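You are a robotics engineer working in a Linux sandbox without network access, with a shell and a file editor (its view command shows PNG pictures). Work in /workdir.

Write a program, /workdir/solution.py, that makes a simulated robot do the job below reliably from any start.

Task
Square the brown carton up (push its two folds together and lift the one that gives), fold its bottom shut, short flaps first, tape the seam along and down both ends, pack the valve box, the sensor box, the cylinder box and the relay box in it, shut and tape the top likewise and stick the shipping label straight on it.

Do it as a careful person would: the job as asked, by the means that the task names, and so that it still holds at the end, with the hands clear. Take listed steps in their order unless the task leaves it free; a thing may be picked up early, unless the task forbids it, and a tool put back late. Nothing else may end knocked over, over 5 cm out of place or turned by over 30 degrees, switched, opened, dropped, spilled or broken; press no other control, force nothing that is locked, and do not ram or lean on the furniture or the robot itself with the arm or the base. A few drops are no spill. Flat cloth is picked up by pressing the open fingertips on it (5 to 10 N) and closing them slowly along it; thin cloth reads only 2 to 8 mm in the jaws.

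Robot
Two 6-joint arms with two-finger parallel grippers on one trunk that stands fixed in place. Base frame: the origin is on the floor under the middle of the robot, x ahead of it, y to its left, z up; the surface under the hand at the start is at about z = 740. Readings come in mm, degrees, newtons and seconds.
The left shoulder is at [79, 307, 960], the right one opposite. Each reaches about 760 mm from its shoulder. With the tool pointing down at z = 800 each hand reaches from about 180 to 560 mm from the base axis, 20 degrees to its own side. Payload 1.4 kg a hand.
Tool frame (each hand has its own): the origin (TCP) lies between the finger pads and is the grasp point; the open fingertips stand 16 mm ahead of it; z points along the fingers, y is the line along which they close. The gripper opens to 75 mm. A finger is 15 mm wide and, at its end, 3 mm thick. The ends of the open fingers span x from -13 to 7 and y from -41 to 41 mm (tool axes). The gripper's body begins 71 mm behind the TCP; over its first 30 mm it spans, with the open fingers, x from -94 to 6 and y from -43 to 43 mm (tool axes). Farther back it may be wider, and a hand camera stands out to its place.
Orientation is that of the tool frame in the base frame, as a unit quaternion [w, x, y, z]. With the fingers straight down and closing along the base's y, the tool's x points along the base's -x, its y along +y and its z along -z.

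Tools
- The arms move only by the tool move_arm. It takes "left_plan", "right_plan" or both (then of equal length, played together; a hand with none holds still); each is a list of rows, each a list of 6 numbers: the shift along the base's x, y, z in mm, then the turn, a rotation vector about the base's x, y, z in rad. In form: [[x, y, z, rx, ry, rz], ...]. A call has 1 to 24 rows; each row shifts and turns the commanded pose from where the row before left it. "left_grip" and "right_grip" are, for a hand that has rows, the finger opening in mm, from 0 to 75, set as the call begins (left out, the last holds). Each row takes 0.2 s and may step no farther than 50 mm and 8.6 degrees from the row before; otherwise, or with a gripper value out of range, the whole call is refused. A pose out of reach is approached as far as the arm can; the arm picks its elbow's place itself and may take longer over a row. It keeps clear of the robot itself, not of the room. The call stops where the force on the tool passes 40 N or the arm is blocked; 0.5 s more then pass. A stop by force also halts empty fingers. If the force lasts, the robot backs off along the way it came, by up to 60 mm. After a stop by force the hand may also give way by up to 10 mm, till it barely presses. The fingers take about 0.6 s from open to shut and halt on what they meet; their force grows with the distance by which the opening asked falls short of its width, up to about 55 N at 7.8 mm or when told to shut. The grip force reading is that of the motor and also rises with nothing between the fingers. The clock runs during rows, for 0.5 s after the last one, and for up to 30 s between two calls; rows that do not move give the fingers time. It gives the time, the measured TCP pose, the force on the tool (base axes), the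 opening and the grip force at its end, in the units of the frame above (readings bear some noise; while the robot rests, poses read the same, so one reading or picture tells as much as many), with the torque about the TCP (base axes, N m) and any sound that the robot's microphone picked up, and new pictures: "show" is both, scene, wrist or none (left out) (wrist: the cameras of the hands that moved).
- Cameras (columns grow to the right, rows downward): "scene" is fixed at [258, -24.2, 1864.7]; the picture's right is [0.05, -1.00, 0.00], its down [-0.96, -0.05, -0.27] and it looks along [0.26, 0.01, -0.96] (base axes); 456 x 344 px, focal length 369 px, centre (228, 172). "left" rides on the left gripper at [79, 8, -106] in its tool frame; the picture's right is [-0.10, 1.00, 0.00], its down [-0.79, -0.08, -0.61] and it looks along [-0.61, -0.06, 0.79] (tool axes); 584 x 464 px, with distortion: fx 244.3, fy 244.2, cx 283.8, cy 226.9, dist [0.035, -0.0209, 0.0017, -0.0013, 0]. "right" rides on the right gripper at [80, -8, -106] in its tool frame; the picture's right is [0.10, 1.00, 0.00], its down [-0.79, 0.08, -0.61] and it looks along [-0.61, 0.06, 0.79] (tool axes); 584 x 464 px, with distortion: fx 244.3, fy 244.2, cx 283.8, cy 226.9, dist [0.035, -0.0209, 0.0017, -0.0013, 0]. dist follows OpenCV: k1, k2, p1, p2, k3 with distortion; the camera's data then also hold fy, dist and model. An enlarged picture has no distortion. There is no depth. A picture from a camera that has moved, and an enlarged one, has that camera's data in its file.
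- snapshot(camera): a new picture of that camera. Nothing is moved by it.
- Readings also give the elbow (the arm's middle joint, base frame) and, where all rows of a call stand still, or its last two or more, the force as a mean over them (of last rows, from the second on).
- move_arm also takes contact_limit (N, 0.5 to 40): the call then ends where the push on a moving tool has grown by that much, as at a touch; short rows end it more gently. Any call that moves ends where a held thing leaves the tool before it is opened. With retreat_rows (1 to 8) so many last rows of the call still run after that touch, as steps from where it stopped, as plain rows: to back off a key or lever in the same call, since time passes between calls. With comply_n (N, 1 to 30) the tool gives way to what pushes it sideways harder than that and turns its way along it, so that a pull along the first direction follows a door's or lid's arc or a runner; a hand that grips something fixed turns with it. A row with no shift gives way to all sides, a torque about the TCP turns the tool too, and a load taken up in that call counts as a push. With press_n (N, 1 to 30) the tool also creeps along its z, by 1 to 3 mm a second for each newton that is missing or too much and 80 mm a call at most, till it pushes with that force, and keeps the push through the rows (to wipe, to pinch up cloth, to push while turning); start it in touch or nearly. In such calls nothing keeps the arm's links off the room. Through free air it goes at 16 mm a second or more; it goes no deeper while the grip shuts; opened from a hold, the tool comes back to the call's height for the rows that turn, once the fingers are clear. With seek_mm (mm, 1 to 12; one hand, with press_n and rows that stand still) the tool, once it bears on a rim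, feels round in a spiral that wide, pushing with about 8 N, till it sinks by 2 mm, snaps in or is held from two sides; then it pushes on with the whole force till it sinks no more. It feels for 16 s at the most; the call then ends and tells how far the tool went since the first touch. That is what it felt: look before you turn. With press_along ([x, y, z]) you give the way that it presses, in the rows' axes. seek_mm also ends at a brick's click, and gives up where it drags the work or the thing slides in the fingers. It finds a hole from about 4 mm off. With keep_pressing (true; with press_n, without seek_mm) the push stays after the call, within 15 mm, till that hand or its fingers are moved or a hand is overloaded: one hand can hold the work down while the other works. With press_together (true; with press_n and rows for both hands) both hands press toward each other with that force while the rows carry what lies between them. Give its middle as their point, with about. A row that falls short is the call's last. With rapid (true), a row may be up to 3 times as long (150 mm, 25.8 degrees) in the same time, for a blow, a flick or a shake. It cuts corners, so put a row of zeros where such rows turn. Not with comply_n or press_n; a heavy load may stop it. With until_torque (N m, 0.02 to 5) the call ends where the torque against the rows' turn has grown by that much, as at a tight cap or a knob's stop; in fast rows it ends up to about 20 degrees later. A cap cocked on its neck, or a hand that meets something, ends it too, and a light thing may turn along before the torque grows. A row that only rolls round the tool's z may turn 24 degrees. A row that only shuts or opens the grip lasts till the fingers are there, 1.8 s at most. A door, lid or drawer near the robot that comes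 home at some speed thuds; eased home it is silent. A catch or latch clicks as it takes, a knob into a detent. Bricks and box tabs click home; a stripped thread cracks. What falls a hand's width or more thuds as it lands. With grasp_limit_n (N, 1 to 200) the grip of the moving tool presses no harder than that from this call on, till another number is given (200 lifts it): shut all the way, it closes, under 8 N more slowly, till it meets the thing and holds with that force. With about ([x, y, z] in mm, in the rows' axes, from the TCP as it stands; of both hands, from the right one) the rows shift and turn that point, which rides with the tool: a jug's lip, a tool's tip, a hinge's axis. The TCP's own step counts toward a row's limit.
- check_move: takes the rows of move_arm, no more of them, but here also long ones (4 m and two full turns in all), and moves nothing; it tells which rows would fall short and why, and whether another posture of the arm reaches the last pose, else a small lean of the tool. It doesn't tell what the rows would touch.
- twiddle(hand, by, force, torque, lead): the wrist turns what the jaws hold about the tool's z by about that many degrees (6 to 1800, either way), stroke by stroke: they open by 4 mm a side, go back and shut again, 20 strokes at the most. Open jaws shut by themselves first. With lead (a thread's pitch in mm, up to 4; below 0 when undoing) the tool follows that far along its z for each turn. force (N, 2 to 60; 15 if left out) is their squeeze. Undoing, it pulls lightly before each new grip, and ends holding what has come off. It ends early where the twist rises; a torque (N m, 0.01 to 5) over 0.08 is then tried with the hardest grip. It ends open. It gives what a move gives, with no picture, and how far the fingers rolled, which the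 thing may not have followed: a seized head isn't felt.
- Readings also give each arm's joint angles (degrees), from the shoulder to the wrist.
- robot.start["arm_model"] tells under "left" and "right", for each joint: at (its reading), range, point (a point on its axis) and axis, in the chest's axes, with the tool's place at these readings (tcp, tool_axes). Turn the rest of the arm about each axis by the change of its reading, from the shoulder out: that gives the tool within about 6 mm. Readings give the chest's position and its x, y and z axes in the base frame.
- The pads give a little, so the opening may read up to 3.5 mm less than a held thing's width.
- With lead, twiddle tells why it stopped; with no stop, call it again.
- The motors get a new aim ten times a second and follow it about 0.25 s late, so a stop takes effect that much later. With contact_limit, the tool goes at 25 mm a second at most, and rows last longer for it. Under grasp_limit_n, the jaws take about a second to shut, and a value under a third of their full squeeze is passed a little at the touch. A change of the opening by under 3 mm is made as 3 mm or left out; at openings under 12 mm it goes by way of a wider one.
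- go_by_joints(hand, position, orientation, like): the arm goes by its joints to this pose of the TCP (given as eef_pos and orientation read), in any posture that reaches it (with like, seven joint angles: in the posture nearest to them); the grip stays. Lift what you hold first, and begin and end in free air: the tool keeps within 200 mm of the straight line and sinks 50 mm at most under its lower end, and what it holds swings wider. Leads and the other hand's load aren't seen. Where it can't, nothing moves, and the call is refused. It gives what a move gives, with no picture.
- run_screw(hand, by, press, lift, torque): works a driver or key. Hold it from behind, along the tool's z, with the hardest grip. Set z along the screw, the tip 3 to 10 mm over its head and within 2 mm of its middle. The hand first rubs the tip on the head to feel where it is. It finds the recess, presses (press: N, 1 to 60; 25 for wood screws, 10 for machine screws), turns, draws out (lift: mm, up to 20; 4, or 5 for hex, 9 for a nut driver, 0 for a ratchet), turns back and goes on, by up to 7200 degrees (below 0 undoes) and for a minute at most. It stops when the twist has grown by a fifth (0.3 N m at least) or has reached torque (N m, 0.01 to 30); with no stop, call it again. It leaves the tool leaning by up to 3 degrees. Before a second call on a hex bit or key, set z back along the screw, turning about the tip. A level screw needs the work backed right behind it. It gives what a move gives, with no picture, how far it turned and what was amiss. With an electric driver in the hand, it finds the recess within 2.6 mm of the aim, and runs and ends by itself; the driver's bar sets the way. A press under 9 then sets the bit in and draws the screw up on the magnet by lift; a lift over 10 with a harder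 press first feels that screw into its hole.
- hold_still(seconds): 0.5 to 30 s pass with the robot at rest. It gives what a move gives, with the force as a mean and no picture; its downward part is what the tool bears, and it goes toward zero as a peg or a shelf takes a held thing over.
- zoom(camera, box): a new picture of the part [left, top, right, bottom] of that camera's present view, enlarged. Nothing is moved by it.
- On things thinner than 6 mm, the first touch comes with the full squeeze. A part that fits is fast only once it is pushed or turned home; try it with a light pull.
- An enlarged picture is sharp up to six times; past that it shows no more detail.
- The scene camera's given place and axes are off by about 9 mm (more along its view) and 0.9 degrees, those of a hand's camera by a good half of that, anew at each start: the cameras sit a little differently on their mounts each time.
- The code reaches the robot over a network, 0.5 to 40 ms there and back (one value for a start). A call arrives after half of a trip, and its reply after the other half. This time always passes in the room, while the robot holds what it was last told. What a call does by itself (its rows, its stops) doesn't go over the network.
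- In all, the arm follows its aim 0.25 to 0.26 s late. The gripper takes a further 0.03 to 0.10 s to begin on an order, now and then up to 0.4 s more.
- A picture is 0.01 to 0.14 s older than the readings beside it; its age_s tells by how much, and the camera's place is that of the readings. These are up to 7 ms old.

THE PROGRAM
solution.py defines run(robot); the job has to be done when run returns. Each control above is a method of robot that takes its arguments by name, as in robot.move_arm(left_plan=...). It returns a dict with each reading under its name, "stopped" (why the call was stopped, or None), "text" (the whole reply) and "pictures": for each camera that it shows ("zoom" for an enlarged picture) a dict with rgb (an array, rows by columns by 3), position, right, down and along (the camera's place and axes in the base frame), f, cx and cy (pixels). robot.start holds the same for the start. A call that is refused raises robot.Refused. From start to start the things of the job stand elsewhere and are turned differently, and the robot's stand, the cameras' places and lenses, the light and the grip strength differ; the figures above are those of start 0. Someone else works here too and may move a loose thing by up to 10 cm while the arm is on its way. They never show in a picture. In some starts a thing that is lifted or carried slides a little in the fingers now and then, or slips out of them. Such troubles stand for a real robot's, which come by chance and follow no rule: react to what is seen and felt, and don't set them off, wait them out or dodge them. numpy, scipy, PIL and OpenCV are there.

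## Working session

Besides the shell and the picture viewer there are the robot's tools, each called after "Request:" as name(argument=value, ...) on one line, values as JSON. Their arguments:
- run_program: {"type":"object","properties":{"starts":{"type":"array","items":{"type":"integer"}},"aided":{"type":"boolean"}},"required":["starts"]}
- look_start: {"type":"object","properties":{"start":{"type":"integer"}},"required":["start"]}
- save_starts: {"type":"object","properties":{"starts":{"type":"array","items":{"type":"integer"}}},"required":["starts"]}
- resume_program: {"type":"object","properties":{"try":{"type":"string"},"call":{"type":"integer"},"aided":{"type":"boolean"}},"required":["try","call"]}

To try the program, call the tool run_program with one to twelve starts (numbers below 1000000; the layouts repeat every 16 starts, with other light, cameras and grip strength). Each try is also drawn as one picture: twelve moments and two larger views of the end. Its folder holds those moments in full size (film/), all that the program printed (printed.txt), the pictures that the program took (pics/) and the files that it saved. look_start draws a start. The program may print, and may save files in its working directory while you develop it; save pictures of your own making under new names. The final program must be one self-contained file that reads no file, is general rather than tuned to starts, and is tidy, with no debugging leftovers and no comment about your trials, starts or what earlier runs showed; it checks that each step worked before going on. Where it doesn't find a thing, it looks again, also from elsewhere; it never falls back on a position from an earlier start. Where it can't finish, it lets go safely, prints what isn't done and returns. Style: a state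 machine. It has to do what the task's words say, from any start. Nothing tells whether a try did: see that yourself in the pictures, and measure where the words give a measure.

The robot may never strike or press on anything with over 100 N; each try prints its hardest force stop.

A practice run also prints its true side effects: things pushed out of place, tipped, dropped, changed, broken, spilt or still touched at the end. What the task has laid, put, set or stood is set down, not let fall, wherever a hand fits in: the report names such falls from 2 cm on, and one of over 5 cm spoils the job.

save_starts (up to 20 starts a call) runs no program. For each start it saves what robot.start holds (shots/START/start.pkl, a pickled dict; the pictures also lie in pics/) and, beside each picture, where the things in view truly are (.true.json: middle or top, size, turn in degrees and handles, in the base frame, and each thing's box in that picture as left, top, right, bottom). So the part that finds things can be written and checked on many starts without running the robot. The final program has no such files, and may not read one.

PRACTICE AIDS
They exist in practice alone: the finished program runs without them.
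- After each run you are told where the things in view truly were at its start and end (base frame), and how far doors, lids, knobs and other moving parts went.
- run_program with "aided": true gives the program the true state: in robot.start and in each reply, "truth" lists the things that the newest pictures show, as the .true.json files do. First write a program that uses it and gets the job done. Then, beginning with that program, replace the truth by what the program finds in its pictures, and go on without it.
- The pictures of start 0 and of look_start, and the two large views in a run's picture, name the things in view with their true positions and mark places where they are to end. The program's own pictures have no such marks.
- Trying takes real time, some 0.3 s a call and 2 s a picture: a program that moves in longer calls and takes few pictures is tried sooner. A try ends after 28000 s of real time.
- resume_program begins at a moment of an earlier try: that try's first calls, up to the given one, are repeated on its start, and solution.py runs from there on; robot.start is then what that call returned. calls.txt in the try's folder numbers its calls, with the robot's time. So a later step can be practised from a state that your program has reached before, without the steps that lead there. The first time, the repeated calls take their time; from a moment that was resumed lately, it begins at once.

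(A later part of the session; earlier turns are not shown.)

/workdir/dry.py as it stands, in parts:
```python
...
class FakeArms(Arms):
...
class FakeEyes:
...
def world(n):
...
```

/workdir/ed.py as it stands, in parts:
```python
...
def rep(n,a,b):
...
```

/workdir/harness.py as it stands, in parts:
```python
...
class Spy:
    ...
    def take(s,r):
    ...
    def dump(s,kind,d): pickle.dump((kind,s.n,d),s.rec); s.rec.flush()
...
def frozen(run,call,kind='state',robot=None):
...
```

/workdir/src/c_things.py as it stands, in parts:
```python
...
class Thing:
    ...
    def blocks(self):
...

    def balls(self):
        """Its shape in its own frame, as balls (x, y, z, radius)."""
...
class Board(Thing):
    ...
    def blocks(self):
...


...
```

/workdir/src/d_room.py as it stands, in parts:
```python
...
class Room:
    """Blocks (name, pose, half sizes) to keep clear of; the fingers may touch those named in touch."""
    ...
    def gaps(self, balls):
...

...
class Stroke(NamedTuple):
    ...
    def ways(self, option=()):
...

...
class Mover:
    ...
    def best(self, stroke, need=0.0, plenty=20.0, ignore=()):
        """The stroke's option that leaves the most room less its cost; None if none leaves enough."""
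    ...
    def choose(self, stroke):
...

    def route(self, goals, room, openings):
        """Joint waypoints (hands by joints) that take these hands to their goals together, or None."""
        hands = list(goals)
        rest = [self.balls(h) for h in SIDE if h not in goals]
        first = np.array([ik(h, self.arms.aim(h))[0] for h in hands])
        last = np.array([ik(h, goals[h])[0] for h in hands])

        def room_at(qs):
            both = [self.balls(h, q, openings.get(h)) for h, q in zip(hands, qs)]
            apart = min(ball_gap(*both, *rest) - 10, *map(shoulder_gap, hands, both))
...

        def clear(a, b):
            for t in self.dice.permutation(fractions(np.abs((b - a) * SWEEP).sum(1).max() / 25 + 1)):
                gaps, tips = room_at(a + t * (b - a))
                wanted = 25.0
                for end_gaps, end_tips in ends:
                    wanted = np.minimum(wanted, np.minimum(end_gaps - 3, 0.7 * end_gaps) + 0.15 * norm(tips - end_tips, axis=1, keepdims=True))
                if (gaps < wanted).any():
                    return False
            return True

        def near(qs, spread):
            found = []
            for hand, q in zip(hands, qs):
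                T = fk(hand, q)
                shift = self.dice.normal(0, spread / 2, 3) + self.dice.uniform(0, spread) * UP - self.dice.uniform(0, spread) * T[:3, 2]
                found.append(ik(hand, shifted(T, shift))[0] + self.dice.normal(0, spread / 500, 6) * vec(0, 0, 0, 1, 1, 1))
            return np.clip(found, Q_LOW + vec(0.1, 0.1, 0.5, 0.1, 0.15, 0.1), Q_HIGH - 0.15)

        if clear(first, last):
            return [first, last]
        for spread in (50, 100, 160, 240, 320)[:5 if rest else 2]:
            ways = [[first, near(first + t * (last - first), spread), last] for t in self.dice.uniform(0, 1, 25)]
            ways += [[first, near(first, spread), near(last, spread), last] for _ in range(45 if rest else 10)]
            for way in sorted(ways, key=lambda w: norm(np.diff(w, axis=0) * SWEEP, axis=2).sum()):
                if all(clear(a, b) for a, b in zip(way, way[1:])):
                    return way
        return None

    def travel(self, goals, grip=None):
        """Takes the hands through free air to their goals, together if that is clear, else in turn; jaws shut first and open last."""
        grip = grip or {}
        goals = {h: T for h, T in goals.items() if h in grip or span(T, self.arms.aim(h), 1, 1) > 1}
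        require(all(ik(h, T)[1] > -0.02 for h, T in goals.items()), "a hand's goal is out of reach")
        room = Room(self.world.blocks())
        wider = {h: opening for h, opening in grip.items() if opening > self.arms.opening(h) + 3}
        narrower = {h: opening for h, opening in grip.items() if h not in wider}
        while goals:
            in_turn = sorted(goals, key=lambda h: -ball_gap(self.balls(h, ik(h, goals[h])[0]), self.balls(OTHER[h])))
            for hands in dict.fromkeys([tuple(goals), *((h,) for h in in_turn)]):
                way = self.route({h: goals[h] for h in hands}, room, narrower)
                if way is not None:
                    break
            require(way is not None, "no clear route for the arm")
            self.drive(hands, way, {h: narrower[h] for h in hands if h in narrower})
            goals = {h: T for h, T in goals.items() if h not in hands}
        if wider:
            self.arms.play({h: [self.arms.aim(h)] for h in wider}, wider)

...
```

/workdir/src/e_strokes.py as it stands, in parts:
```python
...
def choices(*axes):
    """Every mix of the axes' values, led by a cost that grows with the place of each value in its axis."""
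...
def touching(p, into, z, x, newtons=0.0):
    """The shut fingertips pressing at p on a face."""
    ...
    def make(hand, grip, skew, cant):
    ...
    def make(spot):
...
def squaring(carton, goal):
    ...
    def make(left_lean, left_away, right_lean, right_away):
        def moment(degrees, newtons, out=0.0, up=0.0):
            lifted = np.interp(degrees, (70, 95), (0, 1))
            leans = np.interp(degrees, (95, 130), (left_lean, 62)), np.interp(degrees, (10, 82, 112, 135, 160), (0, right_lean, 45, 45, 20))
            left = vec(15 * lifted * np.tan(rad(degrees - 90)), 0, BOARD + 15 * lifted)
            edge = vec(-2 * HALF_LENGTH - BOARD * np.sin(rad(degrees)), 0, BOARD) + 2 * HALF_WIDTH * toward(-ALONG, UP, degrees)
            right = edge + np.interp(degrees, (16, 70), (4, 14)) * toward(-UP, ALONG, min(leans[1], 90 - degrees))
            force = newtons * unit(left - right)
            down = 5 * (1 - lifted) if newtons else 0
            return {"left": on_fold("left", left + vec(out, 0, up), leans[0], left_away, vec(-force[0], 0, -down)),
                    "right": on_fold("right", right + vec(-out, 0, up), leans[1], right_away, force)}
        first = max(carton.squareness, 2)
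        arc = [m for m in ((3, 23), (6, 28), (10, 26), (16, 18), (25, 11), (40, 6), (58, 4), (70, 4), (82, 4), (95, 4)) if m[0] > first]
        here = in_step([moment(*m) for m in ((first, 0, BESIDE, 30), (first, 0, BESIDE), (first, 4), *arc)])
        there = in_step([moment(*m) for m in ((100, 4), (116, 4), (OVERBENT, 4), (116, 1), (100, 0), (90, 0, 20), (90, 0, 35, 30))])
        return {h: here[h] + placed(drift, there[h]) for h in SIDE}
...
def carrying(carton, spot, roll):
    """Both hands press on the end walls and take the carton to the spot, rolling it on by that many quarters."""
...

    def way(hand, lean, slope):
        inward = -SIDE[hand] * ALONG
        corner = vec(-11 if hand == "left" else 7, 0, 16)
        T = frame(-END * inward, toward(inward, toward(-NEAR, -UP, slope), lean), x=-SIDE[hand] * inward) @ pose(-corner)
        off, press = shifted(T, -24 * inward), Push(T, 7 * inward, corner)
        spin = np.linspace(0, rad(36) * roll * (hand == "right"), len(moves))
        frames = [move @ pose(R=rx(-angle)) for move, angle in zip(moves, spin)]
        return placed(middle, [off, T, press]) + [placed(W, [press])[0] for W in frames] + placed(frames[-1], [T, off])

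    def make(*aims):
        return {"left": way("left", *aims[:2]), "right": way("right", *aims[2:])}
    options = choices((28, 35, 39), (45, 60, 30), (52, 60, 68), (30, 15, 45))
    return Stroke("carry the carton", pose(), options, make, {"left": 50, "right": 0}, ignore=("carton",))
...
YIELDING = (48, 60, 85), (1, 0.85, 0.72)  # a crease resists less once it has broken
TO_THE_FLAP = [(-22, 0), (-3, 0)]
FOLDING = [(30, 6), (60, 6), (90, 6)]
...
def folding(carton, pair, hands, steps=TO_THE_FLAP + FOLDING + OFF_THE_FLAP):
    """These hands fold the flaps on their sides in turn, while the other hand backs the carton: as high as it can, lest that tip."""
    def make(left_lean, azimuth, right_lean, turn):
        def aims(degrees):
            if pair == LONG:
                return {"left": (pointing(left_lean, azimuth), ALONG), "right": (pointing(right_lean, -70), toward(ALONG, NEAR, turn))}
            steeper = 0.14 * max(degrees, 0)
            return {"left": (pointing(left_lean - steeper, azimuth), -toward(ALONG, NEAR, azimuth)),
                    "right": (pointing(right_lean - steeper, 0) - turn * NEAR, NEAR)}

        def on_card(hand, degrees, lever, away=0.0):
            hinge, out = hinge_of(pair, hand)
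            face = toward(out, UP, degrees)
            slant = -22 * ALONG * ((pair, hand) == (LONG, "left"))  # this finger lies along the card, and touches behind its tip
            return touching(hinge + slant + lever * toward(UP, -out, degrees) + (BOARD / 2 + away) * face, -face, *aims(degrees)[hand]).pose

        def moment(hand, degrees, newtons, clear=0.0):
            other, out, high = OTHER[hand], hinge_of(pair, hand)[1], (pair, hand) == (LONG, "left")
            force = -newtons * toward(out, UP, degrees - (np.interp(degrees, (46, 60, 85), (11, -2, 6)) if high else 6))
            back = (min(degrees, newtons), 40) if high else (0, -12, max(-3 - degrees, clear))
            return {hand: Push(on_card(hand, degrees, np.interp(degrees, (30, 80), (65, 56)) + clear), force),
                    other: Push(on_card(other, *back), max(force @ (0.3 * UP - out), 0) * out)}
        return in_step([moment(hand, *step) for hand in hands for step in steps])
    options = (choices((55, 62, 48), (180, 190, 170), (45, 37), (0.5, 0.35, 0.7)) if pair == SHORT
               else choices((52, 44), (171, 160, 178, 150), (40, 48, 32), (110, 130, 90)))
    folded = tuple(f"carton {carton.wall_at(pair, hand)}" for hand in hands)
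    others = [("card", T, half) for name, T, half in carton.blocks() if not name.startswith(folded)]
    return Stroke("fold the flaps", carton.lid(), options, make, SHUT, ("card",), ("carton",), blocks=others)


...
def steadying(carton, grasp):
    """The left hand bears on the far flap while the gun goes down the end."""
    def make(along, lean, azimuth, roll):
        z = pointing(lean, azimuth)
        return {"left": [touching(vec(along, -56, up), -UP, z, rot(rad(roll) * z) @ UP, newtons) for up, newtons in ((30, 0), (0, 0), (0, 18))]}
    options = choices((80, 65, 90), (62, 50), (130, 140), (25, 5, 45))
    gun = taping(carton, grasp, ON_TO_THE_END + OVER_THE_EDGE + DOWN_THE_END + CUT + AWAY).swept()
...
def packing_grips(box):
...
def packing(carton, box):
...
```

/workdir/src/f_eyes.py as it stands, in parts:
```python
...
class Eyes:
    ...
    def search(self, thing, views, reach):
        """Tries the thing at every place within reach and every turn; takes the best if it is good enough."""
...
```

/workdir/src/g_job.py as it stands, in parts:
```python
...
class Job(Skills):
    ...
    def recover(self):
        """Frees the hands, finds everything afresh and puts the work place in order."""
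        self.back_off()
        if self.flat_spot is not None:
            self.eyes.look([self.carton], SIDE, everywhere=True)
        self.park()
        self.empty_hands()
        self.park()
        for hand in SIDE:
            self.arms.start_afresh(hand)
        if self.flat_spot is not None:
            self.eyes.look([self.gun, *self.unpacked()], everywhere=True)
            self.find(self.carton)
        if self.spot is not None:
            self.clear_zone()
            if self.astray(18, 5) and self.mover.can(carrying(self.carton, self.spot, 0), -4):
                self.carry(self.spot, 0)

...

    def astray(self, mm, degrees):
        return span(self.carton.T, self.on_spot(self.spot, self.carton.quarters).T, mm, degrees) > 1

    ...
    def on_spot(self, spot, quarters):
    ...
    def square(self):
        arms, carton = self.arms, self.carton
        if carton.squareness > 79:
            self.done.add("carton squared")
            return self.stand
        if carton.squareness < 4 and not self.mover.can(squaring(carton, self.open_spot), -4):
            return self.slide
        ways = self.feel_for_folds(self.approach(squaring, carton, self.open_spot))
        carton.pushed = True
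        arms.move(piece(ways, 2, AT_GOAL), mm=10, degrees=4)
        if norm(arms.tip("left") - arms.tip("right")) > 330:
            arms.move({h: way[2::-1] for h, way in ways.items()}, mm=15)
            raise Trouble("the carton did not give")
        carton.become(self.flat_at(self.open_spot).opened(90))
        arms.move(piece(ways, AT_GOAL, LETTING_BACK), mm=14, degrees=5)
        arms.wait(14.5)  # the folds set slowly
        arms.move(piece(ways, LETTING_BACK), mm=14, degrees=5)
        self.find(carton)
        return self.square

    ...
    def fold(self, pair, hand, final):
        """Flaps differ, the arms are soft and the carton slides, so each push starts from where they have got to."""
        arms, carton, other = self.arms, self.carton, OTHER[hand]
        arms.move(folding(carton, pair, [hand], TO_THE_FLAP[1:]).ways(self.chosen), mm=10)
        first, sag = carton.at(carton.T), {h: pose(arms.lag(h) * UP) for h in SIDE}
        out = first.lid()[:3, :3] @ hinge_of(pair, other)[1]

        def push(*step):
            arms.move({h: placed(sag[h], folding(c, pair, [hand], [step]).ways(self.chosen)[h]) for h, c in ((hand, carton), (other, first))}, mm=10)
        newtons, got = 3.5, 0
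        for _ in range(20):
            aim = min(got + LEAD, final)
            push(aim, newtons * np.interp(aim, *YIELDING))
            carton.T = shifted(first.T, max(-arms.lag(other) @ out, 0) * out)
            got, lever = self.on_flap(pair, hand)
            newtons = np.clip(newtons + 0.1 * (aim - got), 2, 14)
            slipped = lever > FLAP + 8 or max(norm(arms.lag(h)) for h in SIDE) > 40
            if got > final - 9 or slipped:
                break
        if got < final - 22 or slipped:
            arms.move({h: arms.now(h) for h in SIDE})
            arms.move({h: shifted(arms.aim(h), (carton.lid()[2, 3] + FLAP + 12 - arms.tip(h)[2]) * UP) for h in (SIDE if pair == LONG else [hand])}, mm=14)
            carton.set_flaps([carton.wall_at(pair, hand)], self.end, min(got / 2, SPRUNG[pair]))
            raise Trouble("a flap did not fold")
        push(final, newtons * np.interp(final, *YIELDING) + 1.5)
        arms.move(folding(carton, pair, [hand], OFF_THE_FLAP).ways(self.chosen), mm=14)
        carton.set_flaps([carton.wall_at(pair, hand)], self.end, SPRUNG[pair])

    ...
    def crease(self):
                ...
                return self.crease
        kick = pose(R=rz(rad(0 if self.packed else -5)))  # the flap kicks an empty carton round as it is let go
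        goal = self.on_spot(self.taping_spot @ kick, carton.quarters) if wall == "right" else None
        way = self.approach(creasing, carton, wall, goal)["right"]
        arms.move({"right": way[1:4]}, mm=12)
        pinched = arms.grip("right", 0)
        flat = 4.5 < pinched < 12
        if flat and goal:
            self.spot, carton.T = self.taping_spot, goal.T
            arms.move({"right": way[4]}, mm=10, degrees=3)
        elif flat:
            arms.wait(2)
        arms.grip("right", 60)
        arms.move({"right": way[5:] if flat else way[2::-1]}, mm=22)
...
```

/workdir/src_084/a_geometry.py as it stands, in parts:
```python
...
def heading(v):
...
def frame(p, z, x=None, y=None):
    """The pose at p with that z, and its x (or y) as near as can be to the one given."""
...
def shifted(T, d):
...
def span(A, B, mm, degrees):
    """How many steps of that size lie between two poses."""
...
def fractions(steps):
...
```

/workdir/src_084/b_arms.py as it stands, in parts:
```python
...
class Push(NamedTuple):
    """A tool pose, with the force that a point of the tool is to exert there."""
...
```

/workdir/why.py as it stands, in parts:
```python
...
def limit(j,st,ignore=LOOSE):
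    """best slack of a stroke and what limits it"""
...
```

```bash
cd /workdir && for r in runs/08[456]_start* runs/079_* runs/07[5-8]_*; do r=${r#runs/}; ./lg $r 2>/dev/null| grep -B1 -A3 -E "feel_for_folds t[0-9]+ L.*F\[-?[01] -?[01] -[345]\] g0.0 R.*F\[-?[01] -?[01] -[2345]\]" | grep -v "^--" | awk -v r=$r '/look/{match($0,/err \[[^]]*\] \[[^]]*\]/); e=substr($0,RSTART,RLENGTH); n=0} /feel_for/{n++; match($0,/R lag\[[^]]*\]/); e=e" "substr($0,RSTART+5,RLENGTH-5); if(n!=2){match($0,/L lag\[[^]]*\]/); e=e"L"substr($0,RSTART+5,RLENGTH-5)}} / square t/{match($0,/sq[0-9]+/); print r,e,substr($0,RSTART,RLENGTH)}'; done | sort -k1.5 | cut -c1-150
```

```text
084_start0 err [4.9 -3.2 0.3] [0 -0.1 0] [2 -3 1]L[1 0 1] [4 -3 2] [3 0 3]L[1 2 -1] sq98
079_start1 err [-4.8 -3.9 0.2] [0 0 -1.1] [1 -3 2]L[2 -2 1] [2 -4 4] [4 0 4]L[1 2 -2] sq98
084_start11 err [-2 -1.2 0.2] [0.3 0.2 0] [3 -1 1]L[-4 -1 0] [6 -5 3] [3 0 1]L[2 1 0] sq98
086_start12 err [4 -2.8 0] [-0.3 0 -0.6] [2 0 1]L[1 -4 2] [4 -1 4] [3 -2 4]L[2 3 -2] sq96
085_start12 err [4.1 -0.3 0.5] [0.1 -0.1 -0.6] [2 -1 1]L[-2 -1 0] [6 -6 4] [4 -1 2]L[2 1 0] sq97
085_start13 err [2.5 2 0.6] [0.2 -0.2 0.2] [2 3 1]L[-2 -2 0] [7 2 4] [6 -1 1]L[2 2 -1] sq95
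086_start13 err [3.1 2.7 0.5] [0.1 -0.2 0.2] [3 -1 1]L[-2 -2 0] [5 -1 5] [5 0 4]L[1 2 -1] sq97
086_start14 err [-3.3 -0.2 0.1] [0.1 0 -0.5] [3 -1 1]L[-1 0 1] [5 -1 2] [6 0 4]L[3 3 0] sq2
085_start14 err [-3.7 -0.6 0.1] [0 0 -0.5] [2 0 1]L[-1 -1 2] [6 -1 4] [5 -1 4]L[2 3 -1] sq97
086_start15 err [-6.3 2.3 -0.1] [-0.1 0 -0.1] [1 0 2]L[3 -1 2] [3 -1 2] [4 -1 4]L[1 1 -1] sq98
085_start15 err [-7.1 1.8 0] [-0.1 0 -0.1] [2 0 1]L[2 -2 2] [4 0 3] [6 -1 3]L[0 1 -2] sq97
079_start2 err [-5 2.5 0.1] [0 0.1 -0.7] [2 -2 1]L[1 -1 1] [5 -2 4] [4 0 4]L[2 3 -1] sq97
079_start3 err [-3.8 0.7 0.2] [0 0.1 -0.4] [3 -1 0]L[0 -1 1] [3 -2 2] [2 -3 1]L[1 1 -1] sq97
084_start4 err [-3.5 -1.8 -0.2] [-0.1 0.2 -0.9] [2 0 -1]L[-1 -2 2] [5 -2 4] [3 0 2]L[0 1 -1] sq98
086_start4 err [-4.7 -2.4 -0.3] [0 -0.1 -0.9] [2 0 -1]L[-1 -2 1] [3 0 4] [3 0 4]L[2 2 -1] sq98
085_start4 err [-5.9 -1.9 0.1] [-0.1 0.1 -1.1] [2 0 -1]L[-2 -3 2] [5 -1 4] [3 -2 3]L[0 1 -1] sq97
084_start5 err [1.2 -4.1 0.2] [0 0 -0.6] [3 -1 1]L[2 -1 1] [5 -1 4] [1 -2 1]L[3 3 -1] sq97
086_start6 err [-1.7 -4.7 0.4] [0.1 -0.1 -0.6] [4 -2 0]L[-2 -2 0] [6 -2 4] [5 -1 1]L[2 1 0] sq98
086_start6 err [-2.4 -3.8 0.3] [0 -0.1 -0.5] [1 -2 0]L[3 -3 1] [6 -7 4] [2 -3 3]L[2 1 -1] sq2
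084_start7 err [-3.4 -1 0.4] [0.1 0.1 0.1] [0 -2 0]L[1 -2 1] [5 -2 3] [2 -2 2]L[2 2 0] sq97
086_start7 err [-3.6 -1.4 0.4] [0 0 0.1] [1 0 0]L[2 -3 3] [5 -2 4] [4 0 3]L[2 3 -1] sq98
085_start7 err [-3.7 -1 0.5] [0 0.1 0.1] [1 0 1]L[4 -3 2] [5 -1 5] [4 -2 3]L[1 1 -1] sq98
084_start8 err [0.6 2.4 0.3] [0 -0.2 -0.3] [3 -2 1]L[-2 -3 0] [6 -2 3] [6 0 4]L[1 1 0] sq100
079_start9 err [3.4 4 0.2] [0 0 0] [2 0 0]L[3 -2 1] [8 0 4] [4 -1 2]L[1 0 -1] sq97
```

```bash
cd /workdir && cat > t.py <<'E'
from why import *
from harness import frozen
xy=lambda T: f'({T[0,3]:.0f},{T[1,3]:.0f},{deg(heading(T[:3,0])):.0f})'
for r,c in (('086_start7',184),('086_start15',155),('086_start12',163),('086_start12',533),('086_start6',187),('086_start13',523)):
    j=frozen(r,c); st=steadying(j.carton,j.gun.grasp); print(r,xy(j.carton.T),j.mover.choose(st),end=' ')
    for a in (80,60,40,20,0):
        s2=st._replace(options=choices((a,),(62,50,70),(130,140,150,120),(25,5,45))); print(a,limit(j,s2,()),end=' ')
    print()
    W=st.ways(j.mover.choose(st))['left'][-1].pose; print((inv(j.carton.lid())@W)[:3,:3].T.ravel()*100)
E
./py t.py;  ./lg 086_start15 184 194 | cut -c1-170
```

```text
086_start7 (454,-156,132) [80, 62, 130, 25] 80 15(0:b0-b240) 60 15(l0:Jreach) 40 13(0:b0-b159) 20 12(0:b0-b78) 0 16(1:b0-b73) 
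[  5.   59.8  80.   82.2  43.1 -37.3 -56.8  67.6 -46.9]
086_start15 (439,-158,131) [80, 62, 130, 25] 80 15(0:b0-b240) 60 15(0:b0-b159) 40 13(0:b0-b159) 20 12(0:b0-b78) 0 16(1:b0-b73) 
[  5.   59.8  80.   82.2  43.1 -37.3 -56.8  67.6 -46.9]
086_start12 (428,-202,126) [80, 62, 130, 25] 80 14(0:b0-b240) 60 14(0:b0-b159) 40 13(0:b0-b159) 20 12(0:b0-b78) 0 16(1:b0-b73) 
[  5.   59.8  80.   82.2  43.1 -37.3 -56.8  67.6 -46.9]
086_start12 (438,-193,124) [80, 50, 130, 25] 80 10(1:b30-b534) 60 9(1:b38-b547) 40 6(1:b0-b154) 20 5(0:b0-b78) 0 -4(l1:b8-feeder body) 
[ -5.1  71.8  69.4  86.9  37.4 -32.4 -49.2  58.7 -64.3]
086_start6 (416,-182,125) [80, 62, 130, 25] 80 14(l0:Jreach) 60 12(0:b0-b159) 40 10(1:b38-b547) 20 4(0:b38-b628) 0 6(1:b38-b871) 
[  5.   59.8  80.   82.2  43.1 -37.3 -56.8  67.6 -46.9]
086_start13 (446,-157,126) [80, 62, 130, 25] 80 10(1:b38-b547) 60 11(0:b0-b159) 40 4(1:b38-b547) 20 -3(1:b38-b503) 0 -9(0:b38-b790) 
[  5.   59.8  80.   82.2  43.1 -37.3 -56.8  67.6 -46.9]
 [184] look l cpu0.6 carton (439,-156,867) y130 roll-180 sq88 lb99 rb94 fb91 bb89 err [-3.7 1.9 0.8] [-0.2 -0.1 -0.1] 291/374;
 [185] tape t282 L lag[-1 0 0] F[0 -1 -18] g28.9 
 [186] tape t282 R lag[-1 5 1] F[-2 1 -5] g21.9 roller goal[32 0 12] true[29 -4 13] 
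 [187] !move_arm: heard: rip
 [187] tape t284 R lag[-2 8 1] F[-4 1 -5] g21.9 roller goal[63 -2 12] true[58 -4 12] | (442,-158,866) y131 roll-180 sq87 lb99 rb97 fb90 bb90
 [188] !move_arm: heard: rip
 [188] tape t285 R lag[-3 7 1] F[-3 1 -5] g21.9 roller goal[94 -3 12] true[89 -6 13] 
 [189] !move_arm: heard: rip
 [189] tape t286 R lag[-3 5 1] F[-3 0 -6] g21.9 roller goal[110 -2 12] true[105 -6 13] 
 [190] tape t288 R lag[0 1 2] F[-1 0 1] g21.9 roller goal[133 0 -5] true[137 -6 -9] 
 [191] !move_arm: heard: rip
 [191] tape t291 R lag[-2 24 -3] F[2 -3 1] g21.9 roller goal[126 0 -66] true[126 1 -67] | (459,-156,866) y138 roll-180 sq87 lb99 rb97 fb90 bb90
 [192] !move_arm: heard: snap
 [192] tape t294 R lag[0 1 5] F[-3 -1 3] g21.9 roller goal[171 0 -50] true[194 -28 -58] | (477,-151,866) y146 roll-180 sq87 lb99 rb97 fb90 bb90
 [193] tape t296 L lag[-1 1 -1] F[0 0 -1] g29.6 | (477,-152,866) y146 roll-180 sq87 lb99 rb97 fb90 bb90
 [194] tape t299 L lag[0 3 -3] F[0 2 -6] g29.6 
```

```bash
cd /workdir && cat > t.py <<'E'
import re,glob
import numpy as np
# true jumps of things between two looks, with no hand on them
for f in sorted(glob.glob('runs/0[78]*/log.txt')):
    last={}; state=''; out=[]
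    for l in open(f):
        if l.startswith('=='): state=l.split()[2]
        if re.search(r'\] (take|set_down|slide|square|stand|push|fold|crease|carry|tape|grip|feel_for_folds|pack) t',l) and not l.startswith('=='): 
            who=re.search(r'\] (\w+) t',l)[1]
            if who in('take','set_down','pack'): last.pop(target,None)
            elif who!='grip': last.pop('carton',None)
        if '] look' in l:
            ms=re.findall(r'(carton|\w+ box|tape gun|feeder) \((-?\d+),(-?\d+),(-?\d+)\) y(-?\d+)([^;]*);',l)
            if ms: target=ms[0][0]
            for n,x,y,z,a,rest in ms:
                if 'MISSING' in rest: continue
                p=np.array([x,y],float)
                if n in last and np.linalg.norm(p-last[n][0])>22 and int(z)<880: out.append(f'{l.split()[0]}{state}:{n}{(p-last[n][0]).astype(int)}/{int(a)-last[n][1]}')
                last[n]=(p,int(a))
    if out: print(f[5:16],*out)
E
./py t.py
```

```text
070_start5/ [140]fold_long_flaps:carton[-132 -169]/-1
071_start7/ [113]fold_long_flaps:carton[-25 -23]/8
073_start7/ [197]fold_long_flaps:carton[-68 -71]/11 [206]fold_long_flaps:carton[-31 -23]/-13
079_start1/ [435]crease:cylinder box[ 364 -219]/158 [485]fetch_gun:tape gun[ 212 -580]/72 [530]return_gun:tape gun[ 199 -598]/81
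079_start2/ [288]pack:tape gun[ 210 -565]/73
079_start3/ [361]crease:cylinder box[ 328 -304]/222 [378]crease:tape gun[ 103 -467]/71
079_start9/ [439]crease:cylinder box[384  61]/68 [486]fetch_gun:tape gun[ 124 -577]/74 [539]tape:cylinder box[-109  -42]/-92
083_start1/ [596]return_gun:tape gun[ 195 -600]/81
084_start0/ [468]fetch_gun:tape gun[ 249 -631]/67 [523]return_gun:tape gun[ 211 -627]/77
084_start10 [209]fetch_gun:tape gun[ 205 -621]/75 [266]fetch_gun:tape gun[ 217 -633]/68 [321]check_tape:tape gun[ 206 -616]/76
084_start11 [499]fetch_gun:tape gun[  77 -542]/74 [555]return_gun:tape gun[  65 -539]/71
084_start5/ [217]check_tape:tape gun[ 128 -498]/80
084_start7/ [11]slide:cylinder box[-40 -58]/-1 [215]check_tape:tape gun[ 110 -534]/78
084_start8/ [224]fetch_gun:tape gun[ 218 -580]/79 [280]check_tape:tape gun[ 222 -563]/73
085_start13 [263]fetch_gun:tape gun[ 184 -481]/82
085_start14 [390]crease:tape gun[ 143 -524]/75
085_start4/ [244]fetch_gun:tape gun[  99 -444]/84
085_start6/ [228]fetch_gun:tape gun[ 111 -618]/63 [387]pack:valve box[-2 54]/4 [443]pack:cylinder box[-14  31]/-7 [465]pack:tape gun[  97 -627]/59
085_start7/ [244]fetch_gun:tape gun[  62 -479]/78 [334]fetch_gun:tape gun[  54 -479]/71 [389]fetch_gun:tape gun[  51 -474]/66
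086_start12 [7]slide:cylinder box[11 81]/-2 [276]pack:tape gun[ 158 -538]/71 [588]return_gun:tape gun[ 147 -547]/72
086_start13 [7]slide:cylinder box[40 28]/-1 [265]pack:tape gun[ 207 -464]/83 [578]return_gun:tape gun[ 195 -473]/81
086_start14 [477]fetch_gun:tape gun[ 143 -522]/73 [536]return_gun:tape gun[ 127 -536]/79
086_start15 [219]turn_over:tape gun[ 145 -519]/74
086_start6/ [489]fetch_gun:tape gun[ 114 -612]/66 [547]return_gun:tape gun[  85 -622]/68
086_start7/ [247]turn_over:tape gun[  70 -484]/78
```

```bash
cd /workdir && cat ed.py && cat > t.py <<'E'
from ed import *
rep('e','''    def way(hand, lean, slope):
        inward = -SIDE[hand] * ALONG
        corner = vec(-11 if hand == "left" else 7, 0, 16)
        T = frame(-END * inward, toward''','''    def way(hand, near, lean, slope):
        inward = -SIDE[hand] * ALONG
        corner = vec(-11 if hand == "left" else 7, 0, 16)
        T = frame(near * NEAR - END * inward, toward''')
rep('e','''    def make(*aims):
        return {"left": way("left", *aims[:2]), "right": way("right", *aims[2:])}
    options = choices((28, 35, 39), (45, 60, 30), (52, 60, 68), (30, 15, 45))''','''    def make(near, *aims):
        return {"left": way("left", near, *aims[:2]), "right": way("right", near, *aims[2:])}
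    options = choices((0,) if roll else (0, 25, 45), (28, 35, 39), (45, 60, 30), (52, 60, 68, 75), (30, 15, 45))''')
rep('e','''options = (choices((55, 62, 48), (180, 190, 170), (45, 37), (0.5, 0.35, 0.7)) if pair == SHORT''','''options = (choices((55, 62, 48), (180, 190, 170), (45, 37, 31), (0.5, 0.35, 0.7, 0.9)) if pair == SHORT''')
rep('e','''        return {"left": [touching(vec(along, -56, up), -UP, z, rot(rad(roll) * z) @ UP, newtons) for up, newtons in ((30, 0), (0, 0), (0, 18))]}
    options = choices((80, 65, 90), (62, 50), (130, 140), (25, 5, 45))''','''        tool = touching(vec(along, -56, 0), -UP, z, rot(rad(roll) * z) @ UP).pose
        return {"left": [shifted(tool, 30 * UP), tool, Push(tool, vec(3, 0, -18))]}
    options = choices((40, 55, 70, 85), (62, 50, 70), (130, 140), (25, 5, 45))''')
E
./py t.py; cat > t2.py <<'E'
from why import *
from harness import frozen
xy=lambda T: f'({T[0,3]:.0f},{T[1,3]:.0f},{deg(heading(T[:3,0])):.0f})'
j=frozen('086_start4',103); print(j.folded,[limit(j,folding(j.carton,SHORT,[h]),()) for h in SIDE], j.mover.best(folding(j.carton,SHORT,['right']),-50))
for r,c in (('086_start7',238),('086_start15',210)):
    j=frozen(r,c); st=carrying(j.carton,j.spot,0); print(limit(j,carrying(j.carton,j.standing_spot,1),()),limit(j,st,()),j.mover.best(st,-90))
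for r,c in (('086_start7',184),('086_start15',155),('086_start12',163),('086_start12',533),('086_start6',187),('086_start13',523)):
    j=frozen(r,c); st=steadying(j.carton,j.gun.grasp); print(r,xy(j.carton.T),j.mover.choose(st))
E
./py t2.py
```

```text
"""helpers for editing the sources"""
import re,glob
def _f(n): return glob.glob(f'/workdir/src/{n}_*.py')[0] if len(n)==1 else n
def rep(n,a,b):
    f=_f(n); s=open(f).read(); assert s.count(a)==1,(s.count(a),a); open(f,'w').write(s.replace(a,b))
def fun(n,new,name=None,after=None):
    """replace (or add after another) a function / method / class"""
    f=_f(n); s=open(f).read(); new=new.strip('\n')
    name=name or re.search(r'(?:def|class) (\w+)',new).group(1); key=after or name
    ind=re.match(' *',new).group(0) if new else ' *'
    ms=list(re.finditer(rf'^({ind})(?:def|class) {key}\b.*\n',s,re.M)); assert len(ms)==1,(key,len(ms)); m=ms[0]; ind=m.group(1)
    e=m.end()+re.match(rf'(?:\n*{ind} +\S.*\n)*',s[m.end():]).end(); gap='\n' if ind else '\n\n'
    s=s[:e]+gap+new+'\n'+s[e:] if after else (s[:m.start()]+new+'\n'+s[e:] if new else s[:m.start()-len(gap)]+s[e:])
    open(f,'w').write(s)
{'left'} ['27(r1:b19-card)', '11(r0:J4)'] [55, 180, 31, 0.7]
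19(r0:Jreach) 19(r0:Jreach) [0, 28, 45, 75, 15]
27(r0:J5) 27(r0:J5) [0, 28, 45, 75, 30]
086_start7 (454,-156,132) [40, 62, 130, 25]
086_start15 (439,-158,131) [40, 62, 130, 25]
086_start12 (428,-202,126) [40, 62, 130, 25]
086_start12 (438,-193,124) [55, 50, 130, 25]
086_start6 (416,-182,125) [55, 62, 130, 25]
086_start13 (446,-157,126) [70, 62, 130, 25]
```

```bash
cd /workdir && cat > t.py <<'E'
from ed import *
rep('g','''        push(final, newtons * np.interp(final, *YIELDING) + 1.5)
''','''        push(final, min(newtons * np.interp(final, *YIELDING) + 1.5, HARDEST_FINISH[pair]))
''')
rep('e','''TO_THE_FLAP = [''','''HARDEST_FINISH = {SHORT: 6.5, LONG: 11.0}  # past shut, a push on a short flap draws the carton off the hand that backs it
TO_THE_FLAP = [''')
rep('g','''            if self.astray(18, 5) and self.mover.can''','''            if self.astray() * self.mishaps[self.step] > 1 and self.mover.can''')
rep('g','''    def astray(self, mm, degrees):
        return span(self.carton.T, self.on_spot(self.spot, self.carton.quarters).T, mm, degrees) > 1''','''    def astray(self):
        """How far the carton stands from its spot; up to 1 does no harm as a rule."""
        return span(self.carton.T, self.on_spot(self.spot, self.carton.quarters).T, 18, 5)''')
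rep('g','''            self.spot, carton.T = self.taping_spot, goal.T
''','''            self.spot, carton.T = self.taping_spot, self.on_spot(self.taping_spot, carton.quarters).T
''')
rep('g','''        if carton.squareness > 79:''','''        if carton.squareness > max(86 - self.visits[self.step], 79):''')
E
./py t.py; grep -n "astray" src/*.py; cat > t2.py <<'E'
from why import *
from harness import frozen
j=frozen('086_start12',257,'look'); A=FakeArms(); A.world=j.world; A.goal=j.arms.goal; A.g={'left':65,'right':75}; j.arms=j.mover.arms=A; j.eyes=FakeEyes(j.world,A)
box=j.world.boxes[0]; j.take(box,packing_grips(box)); print(deg(A.q('right')),j.chosen[2:])
st=packing(j.carton,box); o=j.mover.choose(st); T=st.ways(o)['right'][0].pose; print(deg(ik('right',T)[0]),T[:3,3],A.aim('right')[:3,3])
room=Room(j.world.blocks())
for q in (A.q('right'),ik('right',T)[0]):
    g=room.gaps(j.mover.balls('right',q)); print([(room.names[k],round(g[k])) for k in g.argsort()[:4]])
for s in range(10):
    t=time.process_time(); w=j.mover.route({'right':T},room,{}); print(w and len(w),'%.1f'%(time.process_time()-t),end='; ')
pickle.dump((j.world,A.goal,T,dict(BASE)),open('v/route12.pkl','wb'))
E
./py t2.py
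```

```text
src/g_job.py:224:            if self.astray() * self.mishaps[self.step] > 1 and self.mover.can(carrying(self.carton, self.spot, 0), -4):
src/g_job.py:230:    def astray(self):
[  44.8   40.7   88.5   50.8   90.  -105.2] [0, 0]
[ 2.8 22.9 80.9 72.5 88.4 66.2] [ 432.8 -242.3  966. ] [398.8 -31.  814. ]
[('feeder label', 10), ('carton front flap 1', 21), ('carton left flap 1', 26), ('carton left wall', 32)]
[('carton back flap 1', 57), ('carton front flap 1', 58), ('chest', 67), ('carton right flap 1', 73)]
None 0.3; None 0.3; None 0.3; None 0.3; None 0.3; None 0.3; None 0.3; None 0.3; None 0.3; None 0.3; 
```

```bash
cd /workdir && cat > t.py <<'E'
from ed import *
rep('d','''        def clear(a, b):
            for t in self.dice.permutation(fractions(np.abs((b - a) * SWEEP).sum(1).max() / 25 + 1)):
                gaps, tips = room_at(a + t * (b - a))
                wanted = 25.0
''','''        def clear(a, b, margin):
            for t in self.dice.permutation(fractions(np.abs((b - a) * SWEEP).sum(1).max() / margin + 1)):
                gaps, tips = room_at(a + t * (b - a))
                wanted = margin
''')
rep('d','''        if clear(first, last):
            return [first, last]
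        for spread in (50, 100, 160, 240, 320)[:5 if rest else 2]:
''','''        if clear(first, last, 25):
            return [first, last]
        searches = list(itertools.product((25, 16, 12, 9), (50, 100, 160, 240, 320)))
        for margin, spread in searches if rest else searches[:2]:
''')
rep('d','''                if all(clear(a, b) for a, b in zip(way, way[1:])):''','''                if all(clear(a, b, margin) for a, b in zip(way, way[1:])):''')
E
./py t.py; ./py t2.py | tail -1
```

```text
3 0.9; 4 0.6; 3 0.5; 4 1.0; 4 0.4; 4 0.9; 3 1.0; 4 0.5; 4 0.5; 4 0.6; 
```

```bash
cd /workdir && cat > t.py <<'E'
from ed import *
rep('d','''    def route(self, goals, room, openings):
        """Joint waypoints (hands by joints) that take these hands to their goals together, or None."""''','''    def route(self, goals, room, openings, margin):
        """Joint waypoints (hands by joints) that take these hands to their goals together with that much room, or None."""''')
rep('d','def clear(a, b, margin):','def clear(a, b):')
rep('d','''        if clear(first, last, 25):
            return [first, last]
        searches = list(itertools.product((25, 16, 12, 9), (50, 100, 160, 240, 320)))
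        for margin, spread in searches if rest else searches[:2]:
''','''        if clear(first, last):
            return [first, last]
        for spread in (50, 100, 160, 240, 320)[:5 if rest else 2]:
''')
rep('d','clear(a, b, margin) for','clear(a, b) for')
rep('d','''            for hands in dict.fromkeys([tuple(goals), *((h,) for h in in_turn)]):
                way = self.route({h: goals[h] for h in hands}, room, narrower)''','''            for margin, hands in itertools.product((25, 16, 12, 9), dict.fromkeys([tuple(goals), *((h,) for h in in_turn)])):
                way = self.route({h: goals[h] for h in hands}, room, narrower, margin)''')
rep('e','(116, 4), (OVERBENT, 4), (116, 1)','(116, 4), (OVERBENT, 6), (116, 1)')
E
./py t.py; sed -i 's/room,{})/room,{},16)/' t2.py; ./py t2.py | tail -1; timeout 400 ./py dry.py
```

```text
4 0.2; None 0.4; None 0.4; None 0.4; None 0.4; None 0.4; None 0.4; None 0.4; 4 0.2; 4 0.2; 1 f(450,-70,92) o(450,-70,92) s(430,-130,118) t(450,-150,128) p(440,-230,112) pack 3 gun 0/0 sim 620 calls 316 pics 129 cpu 12 check_label
0 f(450,-70,92) o(450,-70,92) s(430,-130,118) t(450,-150,128) p(440,-230,112) pack 3 gun 1/1 sim 664 calls 342 pics 136 cpu 14 check_label
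2 f(450,-70,92) o(450,-70,92) s(430,-130,118) t(450,-150,128) p(440,-230,112) pack 3 gun 0/0 sim 594 calls 307 pics 127 cpu 15 check_label
3 f(450,-30,76) o(450,-70,92) s(430,-130,118) t(430,-150,128) p(440,-230,112) pack 2 gun 0/0 sim 595 calls 292 pics 123 cpu 14 check_label
5 f(435,-50,84) o(450,-70,92) s(430,-130,118) t(450,-150,128) p(440,-230,112) pack 3 gun 0/0 sim 606 calls 306 pics 127 cpu 11 check_label
4 f(405,-210,92) o(405,-210,100) s(420,-250,112) t(430,-170,128) p(430,-230,112) pack 2 gun 1/1 sim 641 calls 325 pics 132 cpu 19 check_label
6 f(375,-150,92) o(375,-150,92) s(400,-210,118) t(430,-190,128) p(440,-230,112) pack 2 gun 0/0 sim 619 calls 317 pics 129 cpu 14 check_label
7 f(450,-130,92) o(450,-130,92) s(460,-130,118) t(460,-150,131) p(460,-230,112) pack 4 gun 1/1 sim 656 calls 336 pics 134 cpu 18 check_label
8 f(450,-70,92) o(450,-70,92) s(430,-130,118) t(450,-150,128) p(440,-230,112) pack 3 gun 0/0 sim 633 calls 324 pics 131 cpu 13 check_label
9 f(435,-70,92) o(435,-70,92) s(430,-130,118) t(450,-150,128) p(440,-230,112) pack 2 gun 0/0 sim 620 calls 316 pics 129 cpu 13 check_label
10 f(450,-70,92) o(450,-70,92) s(450,-130,118) t(450,-150,128) p(450,-230,112) pack 4 gun 1/1 sim 673 calls 353 pics 138 cpu 17 check_label
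11 f(390,-90,84) o(405,-130,100) s(430,-150,118) t(430,-150,128) p(440,-230,112) pack 4 gun 0/0 sim 634 calls 316 pics 129 cpu 23 check_label
12 f(420,-210,92) o(420,-230,92) s(420,-230,118) t(430,-190,128) p(440,-230,120) pack 2 gun 0/0 sim 618 calls 310 pics 127 cpu 24 check_label
13 f(450,-70,92) o(450,-70,92) s(430,-130,118) t(450,-150,128) p(440,-230,112) pack 3 gun 0/0 sim 610 calls 316 pics 129 cpu 13 check_label
14 f(435,-70,92) o(435,-70,92) s(430,-130,118) t(450,-150,128) p(440,-230,112) pack 3 gun 0/0 sim 590 calls 306 pics 127 cpu 11 check_label
15 f(450,-70,92) o(450,-70,92) s(430,-130,118) t(450,-150,128) p(440,-230,112) pack 4 gun 0/0 sim 646 calls 324 pics 131 cpu 16 check_label
```

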